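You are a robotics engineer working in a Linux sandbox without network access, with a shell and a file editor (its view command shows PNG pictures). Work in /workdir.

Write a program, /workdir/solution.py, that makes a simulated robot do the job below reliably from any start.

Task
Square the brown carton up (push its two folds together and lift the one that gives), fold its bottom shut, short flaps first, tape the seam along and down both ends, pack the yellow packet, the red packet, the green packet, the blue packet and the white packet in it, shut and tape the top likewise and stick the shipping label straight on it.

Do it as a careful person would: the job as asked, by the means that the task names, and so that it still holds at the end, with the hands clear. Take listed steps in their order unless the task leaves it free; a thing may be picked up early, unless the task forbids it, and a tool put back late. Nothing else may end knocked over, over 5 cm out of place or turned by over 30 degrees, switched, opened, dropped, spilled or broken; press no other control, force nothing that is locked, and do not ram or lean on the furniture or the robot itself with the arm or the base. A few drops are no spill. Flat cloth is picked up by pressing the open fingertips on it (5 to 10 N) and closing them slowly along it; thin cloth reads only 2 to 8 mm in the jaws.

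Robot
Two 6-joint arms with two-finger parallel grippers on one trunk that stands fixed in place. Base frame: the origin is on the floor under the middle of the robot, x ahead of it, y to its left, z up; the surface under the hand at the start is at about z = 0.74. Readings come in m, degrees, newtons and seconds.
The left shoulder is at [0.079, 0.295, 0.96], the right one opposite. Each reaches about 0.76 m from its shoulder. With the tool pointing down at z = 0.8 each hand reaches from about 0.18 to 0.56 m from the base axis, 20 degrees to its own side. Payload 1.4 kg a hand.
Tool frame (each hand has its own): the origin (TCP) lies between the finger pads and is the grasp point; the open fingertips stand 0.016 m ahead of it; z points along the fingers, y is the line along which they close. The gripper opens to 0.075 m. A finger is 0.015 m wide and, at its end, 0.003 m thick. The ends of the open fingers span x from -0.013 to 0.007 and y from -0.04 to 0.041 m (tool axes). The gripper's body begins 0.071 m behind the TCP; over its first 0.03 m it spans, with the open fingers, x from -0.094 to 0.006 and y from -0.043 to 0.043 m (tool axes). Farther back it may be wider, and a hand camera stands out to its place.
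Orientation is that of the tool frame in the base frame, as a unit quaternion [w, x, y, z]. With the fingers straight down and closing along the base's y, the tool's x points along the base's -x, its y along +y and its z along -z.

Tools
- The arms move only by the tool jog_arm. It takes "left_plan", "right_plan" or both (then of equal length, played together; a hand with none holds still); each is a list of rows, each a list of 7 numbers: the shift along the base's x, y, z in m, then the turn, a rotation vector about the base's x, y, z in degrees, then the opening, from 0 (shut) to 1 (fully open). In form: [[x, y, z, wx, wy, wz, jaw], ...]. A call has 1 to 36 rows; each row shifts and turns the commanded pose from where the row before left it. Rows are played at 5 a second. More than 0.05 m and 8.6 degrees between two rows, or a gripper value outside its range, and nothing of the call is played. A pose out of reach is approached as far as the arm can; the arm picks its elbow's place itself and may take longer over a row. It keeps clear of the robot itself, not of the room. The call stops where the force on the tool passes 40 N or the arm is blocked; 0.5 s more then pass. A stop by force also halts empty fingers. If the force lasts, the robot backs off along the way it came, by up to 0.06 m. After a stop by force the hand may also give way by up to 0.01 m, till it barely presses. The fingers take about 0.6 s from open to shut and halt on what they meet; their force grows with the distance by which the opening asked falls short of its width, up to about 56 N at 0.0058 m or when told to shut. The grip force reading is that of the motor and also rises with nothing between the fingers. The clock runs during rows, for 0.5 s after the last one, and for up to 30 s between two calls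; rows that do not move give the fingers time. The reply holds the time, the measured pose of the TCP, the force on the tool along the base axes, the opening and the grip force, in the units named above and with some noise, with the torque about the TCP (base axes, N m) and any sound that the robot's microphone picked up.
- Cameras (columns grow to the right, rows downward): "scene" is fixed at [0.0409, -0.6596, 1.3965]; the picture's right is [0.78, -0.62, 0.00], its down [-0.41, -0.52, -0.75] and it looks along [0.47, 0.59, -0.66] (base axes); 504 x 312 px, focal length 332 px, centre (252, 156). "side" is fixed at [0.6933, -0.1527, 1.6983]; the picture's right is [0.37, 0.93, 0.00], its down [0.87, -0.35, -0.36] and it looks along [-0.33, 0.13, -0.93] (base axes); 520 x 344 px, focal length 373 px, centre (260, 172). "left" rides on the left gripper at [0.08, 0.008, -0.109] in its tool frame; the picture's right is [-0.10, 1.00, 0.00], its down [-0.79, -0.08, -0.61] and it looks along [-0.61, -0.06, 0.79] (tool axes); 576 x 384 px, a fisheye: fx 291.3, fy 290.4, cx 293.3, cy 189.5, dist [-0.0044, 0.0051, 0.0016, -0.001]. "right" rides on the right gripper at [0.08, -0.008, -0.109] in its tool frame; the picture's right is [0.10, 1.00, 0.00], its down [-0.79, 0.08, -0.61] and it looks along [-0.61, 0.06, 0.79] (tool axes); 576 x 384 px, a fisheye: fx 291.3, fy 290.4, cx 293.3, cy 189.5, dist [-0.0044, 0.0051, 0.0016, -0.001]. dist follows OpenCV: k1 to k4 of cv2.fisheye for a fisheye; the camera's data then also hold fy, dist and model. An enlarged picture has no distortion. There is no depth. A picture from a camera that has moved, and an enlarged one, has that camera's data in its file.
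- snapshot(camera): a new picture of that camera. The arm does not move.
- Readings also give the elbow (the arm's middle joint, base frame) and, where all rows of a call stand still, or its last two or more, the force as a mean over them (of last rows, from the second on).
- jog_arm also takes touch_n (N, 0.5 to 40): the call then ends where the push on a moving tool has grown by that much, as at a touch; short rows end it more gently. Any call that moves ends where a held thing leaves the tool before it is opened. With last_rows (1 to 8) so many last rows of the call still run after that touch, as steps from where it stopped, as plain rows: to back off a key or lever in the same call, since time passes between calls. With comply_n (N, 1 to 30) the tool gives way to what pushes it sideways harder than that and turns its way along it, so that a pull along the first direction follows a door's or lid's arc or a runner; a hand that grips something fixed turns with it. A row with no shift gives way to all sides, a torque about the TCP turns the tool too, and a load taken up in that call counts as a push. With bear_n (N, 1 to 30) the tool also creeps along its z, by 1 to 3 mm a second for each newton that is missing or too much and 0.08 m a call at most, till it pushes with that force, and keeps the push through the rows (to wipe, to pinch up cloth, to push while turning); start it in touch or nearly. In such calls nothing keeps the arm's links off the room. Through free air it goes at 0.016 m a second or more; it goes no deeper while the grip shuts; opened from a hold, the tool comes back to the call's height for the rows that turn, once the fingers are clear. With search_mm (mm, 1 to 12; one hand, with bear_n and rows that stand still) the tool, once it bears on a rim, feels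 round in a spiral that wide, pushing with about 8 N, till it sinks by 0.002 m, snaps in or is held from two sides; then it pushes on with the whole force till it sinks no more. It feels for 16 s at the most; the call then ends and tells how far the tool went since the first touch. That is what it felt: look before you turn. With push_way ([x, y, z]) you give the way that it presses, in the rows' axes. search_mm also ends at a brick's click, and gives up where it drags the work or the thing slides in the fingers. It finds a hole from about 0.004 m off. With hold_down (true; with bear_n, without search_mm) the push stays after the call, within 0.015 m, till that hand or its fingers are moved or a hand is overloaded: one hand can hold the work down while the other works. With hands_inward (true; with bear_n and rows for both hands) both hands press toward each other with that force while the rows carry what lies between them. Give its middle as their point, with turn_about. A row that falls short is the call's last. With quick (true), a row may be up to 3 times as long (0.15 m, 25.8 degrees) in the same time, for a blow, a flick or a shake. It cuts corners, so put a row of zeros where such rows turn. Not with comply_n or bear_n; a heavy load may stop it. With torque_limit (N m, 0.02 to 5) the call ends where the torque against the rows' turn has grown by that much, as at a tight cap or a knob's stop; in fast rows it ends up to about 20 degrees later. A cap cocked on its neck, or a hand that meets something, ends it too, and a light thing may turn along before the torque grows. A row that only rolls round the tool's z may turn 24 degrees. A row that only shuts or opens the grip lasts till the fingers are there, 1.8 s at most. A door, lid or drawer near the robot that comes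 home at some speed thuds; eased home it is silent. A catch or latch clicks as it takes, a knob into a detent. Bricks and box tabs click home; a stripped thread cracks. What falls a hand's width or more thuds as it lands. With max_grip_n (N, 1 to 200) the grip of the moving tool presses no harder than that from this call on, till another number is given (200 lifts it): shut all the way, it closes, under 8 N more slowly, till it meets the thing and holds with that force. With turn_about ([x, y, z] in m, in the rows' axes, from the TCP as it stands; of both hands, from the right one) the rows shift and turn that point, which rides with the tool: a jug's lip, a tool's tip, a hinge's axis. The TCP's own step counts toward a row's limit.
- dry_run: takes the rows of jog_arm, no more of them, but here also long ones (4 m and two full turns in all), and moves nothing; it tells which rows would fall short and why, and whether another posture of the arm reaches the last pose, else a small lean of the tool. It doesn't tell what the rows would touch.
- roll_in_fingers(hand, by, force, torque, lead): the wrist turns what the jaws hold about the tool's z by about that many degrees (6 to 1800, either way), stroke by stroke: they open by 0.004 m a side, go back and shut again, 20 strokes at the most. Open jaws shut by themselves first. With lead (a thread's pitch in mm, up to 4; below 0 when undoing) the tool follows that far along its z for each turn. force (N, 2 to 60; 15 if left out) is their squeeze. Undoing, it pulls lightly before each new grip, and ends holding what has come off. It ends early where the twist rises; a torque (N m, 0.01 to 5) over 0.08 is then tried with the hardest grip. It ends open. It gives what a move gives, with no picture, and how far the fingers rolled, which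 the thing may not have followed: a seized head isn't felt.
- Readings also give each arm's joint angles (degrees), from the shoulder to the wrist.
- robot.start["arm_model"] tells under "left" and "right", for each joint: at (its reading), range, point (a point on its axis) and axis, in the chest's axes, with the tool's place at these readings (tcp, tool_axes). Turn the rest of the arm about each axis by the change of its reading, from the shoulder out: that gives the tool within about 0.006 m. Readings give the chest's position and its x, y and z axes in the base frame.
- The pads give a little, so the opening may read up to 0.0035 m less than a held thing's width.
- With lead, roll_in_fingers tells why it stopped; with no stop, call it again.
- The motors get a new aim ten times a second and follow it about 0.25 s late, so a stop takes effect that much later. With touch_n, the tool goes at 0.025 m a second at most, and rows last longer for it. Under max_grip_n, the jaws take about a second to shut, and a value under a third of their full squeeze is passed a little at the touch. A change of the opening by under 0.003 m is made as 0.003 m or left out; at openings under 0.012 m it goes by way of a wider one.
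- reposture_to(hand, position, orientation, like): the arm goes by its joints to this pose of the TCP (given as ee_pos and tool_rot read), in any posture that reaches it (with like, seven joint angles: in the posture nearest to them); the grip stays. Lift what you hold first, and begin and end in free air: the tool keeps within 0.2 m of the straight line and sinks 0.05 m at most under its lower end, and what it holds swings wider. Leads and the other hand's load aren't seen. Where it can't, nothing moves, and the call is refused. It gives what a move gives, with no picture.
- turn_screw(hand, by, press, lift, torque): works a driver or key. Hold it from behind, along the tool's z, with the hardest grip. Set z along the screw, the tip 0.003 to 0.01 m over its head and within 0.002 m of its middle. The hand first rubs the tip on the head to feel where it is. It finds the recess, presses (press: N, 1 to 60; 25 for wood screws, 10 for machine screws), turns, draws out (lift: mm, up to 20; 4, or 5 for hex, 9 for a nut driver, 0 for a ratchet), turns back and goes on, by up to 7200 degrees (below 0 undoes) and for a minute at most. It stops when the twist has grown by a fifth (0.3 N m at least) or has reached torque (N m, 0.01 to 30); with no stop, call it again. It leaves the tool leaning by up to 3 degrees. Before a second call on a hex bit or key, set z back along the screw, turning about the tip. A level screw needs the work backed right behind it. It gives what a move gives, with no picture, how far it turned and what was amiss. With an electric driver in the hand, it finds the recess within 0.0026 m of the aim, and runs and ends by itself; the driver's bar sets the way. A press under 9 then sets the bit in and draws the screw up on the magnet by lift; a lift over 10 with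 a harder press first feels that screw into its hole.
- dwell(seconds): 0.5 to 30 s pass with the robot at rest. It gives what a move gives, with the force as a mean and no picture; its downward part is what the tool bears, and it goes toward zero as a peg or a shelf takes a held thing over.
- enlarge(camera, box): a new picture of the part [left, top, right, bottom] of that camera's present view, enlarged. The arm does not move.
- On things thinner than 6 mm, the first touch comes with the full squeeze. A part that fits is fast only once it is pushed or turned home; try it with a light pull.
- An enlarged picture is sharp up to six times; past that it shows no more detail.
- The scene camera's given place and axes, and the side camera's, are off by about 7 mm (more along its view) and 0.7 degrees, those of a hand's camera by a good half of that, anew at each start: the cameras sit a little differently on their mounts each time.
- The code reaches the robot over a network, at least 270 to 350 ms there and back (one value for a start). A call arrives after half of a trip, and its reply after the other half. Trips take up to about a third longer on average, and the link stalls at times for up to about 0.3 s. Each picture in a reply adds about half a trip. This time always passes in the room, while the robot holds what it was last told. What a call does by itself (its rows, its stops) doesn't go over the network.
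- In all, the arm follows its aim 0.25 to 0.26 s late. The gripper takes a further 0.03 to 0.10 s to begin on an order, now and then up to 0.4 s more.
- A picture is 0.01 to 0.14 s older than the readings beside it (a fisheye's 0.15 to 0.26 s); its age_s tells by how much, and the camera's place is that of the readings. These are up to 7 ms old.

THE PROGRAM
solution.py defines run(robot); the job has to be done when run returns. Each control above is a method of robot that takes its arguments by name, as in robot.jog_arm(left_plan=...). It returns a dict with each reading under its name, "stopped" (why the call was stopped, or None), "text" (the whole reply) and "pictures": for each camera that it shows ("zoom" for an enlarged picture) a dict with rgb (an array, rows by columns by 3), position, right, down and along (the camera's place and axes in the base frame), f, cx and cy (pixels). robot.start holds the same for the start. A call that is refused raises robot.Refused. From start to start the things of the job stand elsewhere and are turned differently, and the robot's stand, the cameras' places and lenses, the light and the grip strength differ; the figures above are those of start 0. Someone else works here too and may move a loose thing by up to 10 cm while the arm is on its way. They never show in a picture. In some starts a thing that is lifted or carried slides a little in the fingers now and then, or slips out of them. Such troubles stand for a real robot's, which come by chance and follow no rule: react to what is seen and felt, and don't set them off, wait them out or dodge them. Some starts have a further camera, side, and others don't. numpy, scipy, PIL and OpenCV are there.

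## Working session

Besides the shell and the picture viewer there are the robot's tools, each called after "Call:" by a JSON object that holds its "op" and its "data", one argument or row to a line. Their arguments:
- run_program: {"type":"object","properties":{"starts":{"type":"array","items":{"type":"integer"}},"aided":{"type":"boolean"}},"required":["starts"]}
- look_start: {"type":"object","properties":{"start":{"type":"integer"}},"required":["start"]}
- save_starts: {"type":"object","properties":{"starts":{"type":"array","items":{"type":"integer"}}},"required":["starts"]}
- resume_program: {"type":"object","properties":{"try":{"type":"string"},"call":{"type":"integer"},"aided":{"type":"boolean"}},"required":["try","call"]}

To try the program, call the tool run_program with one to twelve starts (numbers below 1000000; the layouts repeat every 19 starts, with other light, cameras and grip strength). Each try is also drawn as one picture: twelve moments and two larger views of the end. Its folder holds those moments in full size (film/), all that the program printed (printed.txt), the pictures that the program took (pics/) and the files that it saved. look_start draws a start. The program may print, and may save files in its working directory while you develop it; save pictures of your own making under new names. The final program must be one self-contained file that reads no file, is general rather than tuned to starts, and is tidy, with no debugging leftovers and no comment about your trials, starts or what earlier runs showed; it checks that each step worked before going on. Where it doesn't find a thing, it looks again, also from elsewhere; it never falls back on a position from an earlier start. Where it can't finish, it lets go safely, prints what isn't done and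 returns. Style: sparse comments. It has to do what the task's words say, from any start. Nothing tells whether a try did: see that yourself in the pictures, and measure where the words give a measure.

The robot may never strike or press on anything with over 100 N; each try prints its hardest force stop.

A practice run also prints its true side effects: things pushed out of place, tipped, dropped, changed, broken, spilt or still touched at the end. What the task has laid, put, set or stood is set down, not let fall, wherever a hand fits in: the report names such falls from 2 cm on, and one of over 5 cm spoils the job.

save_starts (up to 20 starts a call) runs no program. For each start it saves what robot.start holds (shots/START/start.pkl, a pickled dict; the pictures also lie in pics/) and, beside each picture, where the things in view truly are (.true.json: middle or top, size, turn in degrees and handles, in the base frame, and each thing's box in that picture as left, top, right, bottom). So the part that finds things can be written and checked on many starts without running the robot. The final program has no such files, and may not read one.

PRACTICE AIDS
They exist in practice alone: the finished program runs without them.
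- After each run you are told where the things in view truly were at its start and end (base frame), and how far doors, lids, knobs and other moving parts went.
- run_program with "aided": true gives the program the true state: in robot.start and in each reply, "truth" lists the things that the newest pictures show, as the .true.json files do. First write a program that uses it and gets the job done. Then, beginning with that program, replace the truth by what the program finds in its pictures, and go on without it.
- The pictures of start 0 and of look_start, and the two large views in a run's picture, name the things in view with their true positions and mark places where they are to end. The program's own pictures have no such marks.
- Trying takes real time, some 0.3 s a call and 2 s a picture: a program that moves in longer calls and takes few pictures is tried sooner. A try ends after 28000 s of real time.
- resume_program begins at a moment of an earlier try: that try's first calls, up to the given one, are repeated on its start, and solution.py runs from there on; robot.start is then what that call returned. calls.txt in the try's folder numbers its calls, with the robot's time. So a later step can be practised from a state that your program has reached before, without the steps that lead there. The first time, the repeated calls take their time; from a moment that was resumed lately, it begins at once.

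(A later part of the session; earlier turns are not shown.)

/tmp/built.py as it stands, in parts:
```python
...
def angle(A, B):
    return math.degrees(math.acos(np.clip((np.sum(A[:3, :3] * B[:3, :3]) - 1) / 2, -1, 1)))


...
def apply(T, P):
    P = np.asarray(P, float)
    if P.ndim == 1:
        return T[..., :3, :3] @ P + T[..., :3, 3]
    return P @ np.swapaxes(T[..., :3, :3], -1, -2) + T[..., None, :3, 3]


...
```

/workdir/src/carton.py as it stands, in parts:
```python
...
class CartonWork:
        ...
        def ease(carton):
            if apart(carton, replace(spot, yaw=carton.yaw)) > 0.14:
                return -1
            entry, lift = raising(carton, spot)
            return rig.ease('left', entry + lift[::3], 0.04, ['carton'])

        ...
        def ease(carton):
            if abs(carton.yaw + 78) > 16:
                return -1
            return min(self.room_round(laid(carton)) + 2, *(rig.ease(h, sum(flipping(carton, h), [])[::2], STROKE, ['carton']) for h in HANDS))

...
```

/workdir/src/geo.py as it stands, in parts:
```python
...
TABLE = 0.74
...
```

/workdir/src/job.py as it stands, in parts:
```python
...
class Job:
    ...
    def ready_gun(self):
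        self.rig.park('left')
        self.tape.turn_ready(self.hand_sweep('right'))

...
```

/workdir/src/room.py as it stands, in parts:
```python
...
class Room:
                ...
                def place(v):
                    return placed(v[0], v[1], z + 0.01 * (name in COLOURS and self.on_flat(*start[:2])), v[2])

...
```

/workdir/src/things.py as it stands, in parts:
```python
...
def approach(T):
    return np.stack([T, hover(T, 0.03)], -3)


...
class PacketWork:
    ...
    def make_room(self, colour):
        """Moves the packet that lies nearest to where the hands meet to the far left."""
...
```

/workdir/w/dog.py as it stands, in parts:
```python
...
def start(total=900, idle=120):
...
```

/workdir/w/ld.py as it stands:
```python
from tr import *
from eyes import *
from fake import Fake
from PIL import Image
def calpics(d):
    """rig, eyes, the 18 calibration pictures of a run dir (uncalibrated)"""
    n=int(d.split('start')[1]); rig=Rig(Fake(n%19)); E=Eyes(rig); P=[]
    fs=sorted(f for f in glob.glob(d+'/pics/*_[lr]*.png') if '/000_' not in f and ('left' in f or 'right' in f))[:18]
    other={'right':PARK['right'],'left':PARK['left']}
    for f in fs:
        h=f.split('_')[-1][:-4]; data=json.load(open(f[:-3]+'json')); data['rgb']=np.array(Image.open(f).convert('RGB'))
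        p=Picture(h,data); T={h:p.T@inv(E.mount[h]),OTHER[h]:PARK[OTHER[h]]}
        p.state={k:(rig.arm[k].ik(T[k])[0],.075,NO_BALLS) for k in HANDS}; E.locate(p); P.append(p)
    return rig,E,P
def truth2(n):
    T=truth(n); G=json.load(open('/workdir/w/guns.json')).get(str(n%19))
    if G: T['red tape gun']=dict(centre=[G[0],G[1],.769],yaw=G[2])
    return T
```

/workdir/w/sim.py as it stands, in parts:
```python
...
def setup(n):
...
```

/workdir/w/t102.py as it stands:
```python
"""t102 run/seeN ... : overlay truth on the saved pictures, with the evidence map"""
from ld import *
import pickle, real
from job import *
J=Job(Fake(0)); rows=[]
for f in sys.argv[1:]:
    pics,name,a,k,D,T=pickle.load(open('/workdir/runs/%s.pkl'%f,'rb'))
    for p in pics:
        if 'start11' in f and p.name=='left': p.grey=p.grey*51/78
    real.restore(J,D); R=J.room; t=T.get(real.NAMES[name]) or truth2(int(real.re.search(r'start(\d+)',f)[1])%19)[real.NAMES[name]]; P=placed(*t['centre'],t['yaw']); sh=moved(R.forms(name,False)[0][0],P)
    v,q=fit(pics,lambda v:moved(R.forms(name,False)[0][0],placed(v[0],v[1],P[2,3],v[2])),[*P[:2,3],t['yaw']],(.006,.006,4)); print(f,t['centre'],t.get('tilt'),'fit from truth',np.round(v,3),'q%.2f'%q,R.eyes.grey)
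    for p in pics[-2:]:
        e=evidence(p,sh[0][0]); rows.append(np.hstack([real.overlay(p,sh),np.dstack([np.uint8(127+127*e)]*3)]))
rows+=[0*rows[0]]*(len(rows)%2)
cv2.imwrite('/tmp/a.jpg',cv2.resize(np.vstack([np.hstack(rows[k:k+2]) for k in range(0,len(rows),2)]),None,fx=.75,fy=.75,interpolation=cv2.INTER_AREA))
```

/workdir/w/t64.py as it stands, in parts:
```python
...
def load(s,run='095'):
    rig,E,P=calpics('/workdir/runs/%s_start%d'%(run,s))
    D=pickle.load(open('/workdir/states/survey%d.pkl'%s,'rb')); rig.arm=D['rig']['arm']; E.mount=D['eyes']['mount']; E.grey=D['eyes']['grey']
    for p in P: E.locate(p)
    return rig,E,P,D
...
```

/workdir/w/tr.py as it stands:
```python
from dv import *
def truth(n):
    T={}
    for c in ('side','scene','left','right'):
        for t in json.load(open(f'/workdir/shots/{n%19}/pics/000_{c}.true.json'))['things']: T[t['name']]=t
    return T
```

```bash
cd /workdir/w; cat > t105.py <<'EOF'
from ld import *
import pickle
ims=[];out=[]
for d in sorted(glob.glob('/workdir/shots/*/start.pkl'),key=lambda s:int(s.split('/')[3])):
    S=pickle.load(open(d,'rb'))
    for h in('left','right'):
        im=S['pictures'][h]['rgb']; g=im[:150,120:450].mean(-1); sharp=np.percentile(np.abs(cv2.Laplacian(cv2.GaussianBlur(np.float32(g),(0,0),.7),-1)),99)/np.median(g)
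        out.append((np.median(g),(im[:150,120:450].min(-1)>250).mean(),sharp,d.split('/')[3]+h[0],im))
out.sort(key=lambda o:o[0]); print(' '.join('%s:%.0f'%(o[3],o[0]) for o in out[:8]+out[-8:]),len(out))
pick=out[:3]+out[-3:]+sorted(out,key=lambda o:o[2])[:3]+sorted(out,key=lambda o:-o[1])[:3]; print([o[3] for o in pick])
cv2.imwrite('/tmp/a.jpg',cv2.resize(np.vstack([np.hstack([o[4] for o in pick[k:k+6]]) for k in(0,6)])[...,::-1],None,fx=.5,fy=.5,interpolation=cv2.INTER_AREA))
EOF
python3 t105.py
```

```text
11l:47 118l:86 4r:95 108r:100 11r:100 106r:104 109r:104 115r:108 8l:151 107l:152 105l:152 110l:156 12l:156 113r:157 0l:159 111l:164 78
['11l', '118l', '4r', '113r', '0l', '111l', '104l', '111r', '16r', '0l', '110l', '111l']
```

View /tmp/a.jpg

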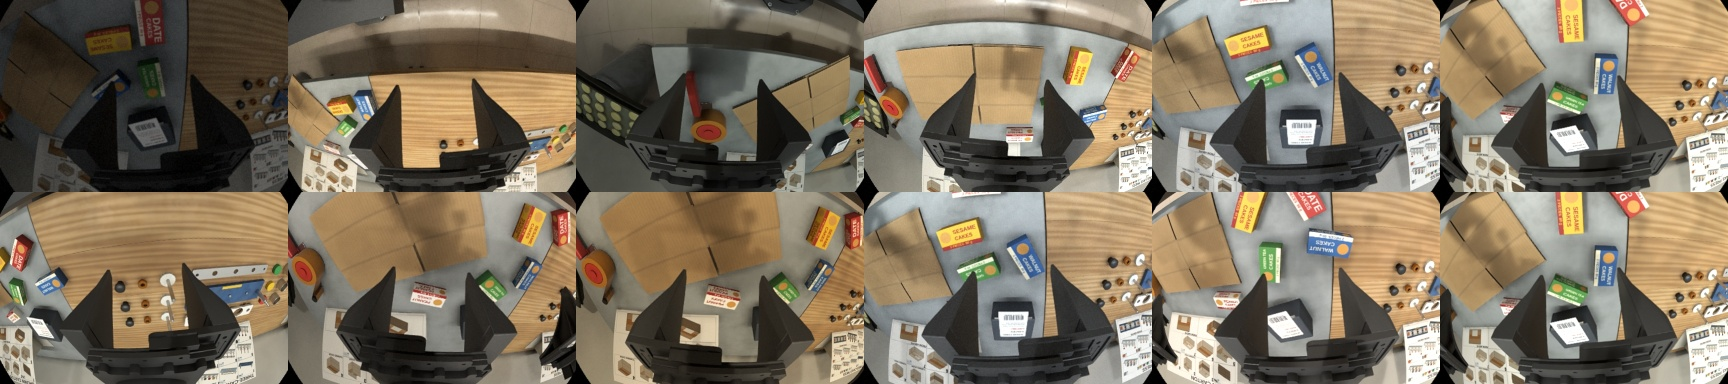

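```bash
cd /workdir/w
cat > t106.py <<'EOF'
from sim import *
for n in map(int,sys.argv[1:]):
    f,J=setup(n); R=J.room; r=J.rig; P=J.packets; pk=P.pick; out=[]
    def pick(h,c,g,held):
        tips=[apply(g,(x,s*.025,.016))[2] for s in(-1,1) for x in(-.003,)]
        z=g[:3,2]; out.append('%s%s p%.0f s%.0f tw%.0f a%.0f bite%.0f e%.0f'%(h[0],c[0],np.degrees(np.arccos(-held[2,2])),np.degrees(np.arcsin(g[2,1])),angle(g,held),1000*g[0,3],1000*(.017-max(tips)),r.ease(h,approach(R.where[c]@g),floor=TABLE)))
        pk(h,c,g,held)
    P.pick=pick
    try: J.ready_gun(); J.make_room()
    except Trouble as e: out.append('FAIL %s'%e)
    t=truth2(n)['white packet']; print(n,t['centre'][:2],int(t['yaw']),' | '.join(o for o in out if o[1]=='w' or 'FAIL' in o or int(o.split('bite')[1].split()[0])<15),flush=True)
EOF
(python3 t106.py 0 1 2 3 4 5 6 7 8 > /tmp/s1.txt & python3 t106.py 9 10 11 13 14 15 16 17 18 >/tmp/s2.txt; wait); cat /tmp/s1.txt /tmp/s2.txt; grep -n "def hand_balls" -B14 -A12 ../src/arm.py; cd ..;  ./lc 098_start14 '== step 2' 12 170
```

```text
0 [0.558, 0.033] -92 lw p15 s12 tw12 a0 bite12 e7
1 [0.54, 0.055] -88 
2 [0.594, -0.065] 83 rw p42 s0 tw0 a0 bite19 e10 | lw p0 s0 tw0 a0 bite25 e12
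3 [0.648, -0.167] -111 rw p42 s0 tw0 a24 bite19 e7 | lw p15 s0 tw0 a0 bite24 e10
4 [0.679, -0.049] 74 rw p42 s-12 tw17 a-23 bite8 e7 | lw p0 s0 tw0 a0 bite25 e11
5 [0.639, -0.169] -111 rw p54 s0 tw0 a0 bite16 e10 | lw p30 s0 tw12 a0 bite21 e9
6 [0.605, -0.12] -80 rw p42 s0 tw21 a0 bite19 e2 | lw p30 s0 tw0 a0 bite21 e12
7 [0.481, -0.099] -91 lw p15 s12 tw12 a-24 bite12 e7
8 [0.58, 0.033] -71 lw p30 s0 tw12 a0 bite21 e9
9 [0.529, -0.028] -70 lw p30 s0 tw0 a0 bite21 e9
10 [0.61, -0.027] -96 lw p42 s12 tw17 a0 bite8 e5
11 [0.601, 0.008] -82 rw p54 s-12 tw12 a0 bite11 e3 | lw p0 s0 tw0 a0 bite25 e11
13 [0.578, -0.065] -101 rw p30 s0 tw0 a0 bite21 e9 | lw p0 s0 tw0 a0 bite25 e12
14 [0.573, -0.182] 64 rw p15 s0 tw0 a0 bite24 e9 | lw p0 s0 tw0 a0 bite25 e12
15 [0.517, -0.177] 84 lw p42 s12 tw17 a23 bite8 e7
16 [0.518, -0.087] -99 lw p30 s12 tw17 a0 bite10 e7
17 [0.55, 0.057] -98 lw p15 s0 tw0 a0 bite25 e6
18 [0.69, -0.145] -88 lg p42 s-12 tw12 a0 bite8 e8 | rw p54 s-21 tw24 a0 bite1 e3 | lw p30 s0 tw0 a0 bite21 e11
15-HULL_BALLS = np.array([
16-    [0, 0, 0.008, 0.008], [-0.008, 0, -0.01, 0.016], [-0.02, 0, -0.035, 0.03],
17-    [-0.02, 0.025, -0.07, 0.03], [-0.02, -0.025, -0.07, 0.03], [-0.07, 0.025, -0.07, 0.028],
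18-    [-0.07, -0.025, -0.07, 0.028], [-0.044, 0, -0.11, 0.033], [-0.044, 0, -0.145, 0.036],
19-    [0.02, 0, -0.12, 0.01], [0.05, 0, -0.12, 0.01], [0.085, 0, -0.12, 0.017]])
20-FINGER_BALLS = np.array([[x, r, z, r] for z, r, xs in (
21-    (0.013, 0.0025, (0.004, -0.005)), (0.002, 0.0035, (0.003, -0.015)), (-0.011, 0.0045, (0.002, -0.012, -0.027)),
22-    (-0.026, 0.007, (-0.001, -0.02, -0.039)), (-0.043, 0.0095, (-0.003, -0.03, -0.057)),
23-    (-0.061, 0.011, (-0.005, -0.032, -0.058, -0.083))) for x in xs])
24-PLATE_BALLS = np.array([[x, y, -0.08, 0.012] for x in (-0.005, -0.044, -0.083) for y in (-0.032, 0, 0.032)])
25-LEANS = np.array([np.eye(3)] + [rot(axis, a) for a in (2, 4, 6, 9, 12, 15, 19, 24, 30, 37, 45, 55)
26-                                for axis in grid(*[(-1, 0, 1)] * 3) if axis.any()])
27-
28-
29:def hand_balls(opening):
30-    finger = FINGER_BALLS + (0, opening / 2, 0, 0)
31-    return np.vstack([finger, finger * (1, -1, 1, 1), PLATE_BALLS, HULL_BALLS[7:]])
32-
33-
34-def carried(T, balls):
35-    p = apply(T, balls[:, :3])
36-    return np.concatenate([p, np.broadcast_to(balls[:, 3:], p.shape[:-1] + (1,))], -1)
37-
38-
39-def gap(A, B):
40-    d = norm(A[..., :, None, :3] - B[..., None, :, :3])
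41-    return (d - A[..., :, None, 3] - B[..., None, :, 3]).min((-1, -2))
== step 2 making room call 56 t145
 #59 see green True [0.446 0.049] err[-3 -2 0] dyaw-0.2
 #69 see white True [ 0.572 -0.188] err[-1 -6 0] dyaw1.9
!! TROUBLE making room : the white packet is not in the fingers ['make_room:52', 'clear_away:131', 'fetch:118', 'move:107', 'pick:70'] call 71
 t188 l p[0.269 0.47 1. ] e[ 0. 0. -0.] er0.6 F[1.3 0.5 0.7] o0.0715 g0 q[-36 5 95 80 90 -35]
 t188 r p[ 0.57 -0.188 0.766] e[-1. -0. 1.] er0.3 F[4.9 0.1 0.1] o0.0000 g0 q[ 8 62 62 39 65 -54]
 #79 fit True q0.93 (0.353 -0.214 -98 sh87 L e0 n0 f0) err[ 0 -7 1] dyaw0.5 tilt0 bW=178
 #84 see white True [ 0.598 -0.111] err[-5 -9 0] dyaw2.7
 #86 see white True [ 0.603 -0.111] err[ 0 -9 0] dyaw-0.4
 #96 see white True [ 0.304 -0.067] err[ 1 -2 2] dyaw0.1 tilt2
== step 3 squaring the carton call 106 t265
 #110 fit True q0.91 (0.351 -0.213 -99 sh87 L e0 n0 f0) err[-2 -6 1] dyaw0.1 tilt0 bW=178
```

```bash
cd /workdir; wc -l w/src/*.py 2>/dev/null || wc -l src/*.py; ls; ls w | head -150 | tr '\n' ' '
```

```text
   162 src/arm.py
   444 src/carton.py
   214 src/eyes.py
   162 src/geo.py
   142 src/job.py
   246 src/rig.py
   241 src/room.py
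   115 src/shapes.py
   179 src/sight.py
   443 src/things.py
  2348 total
last
lc
lg
m.png
mon
old
pics
runs
shots
solution.py
src
start0
states
w
```

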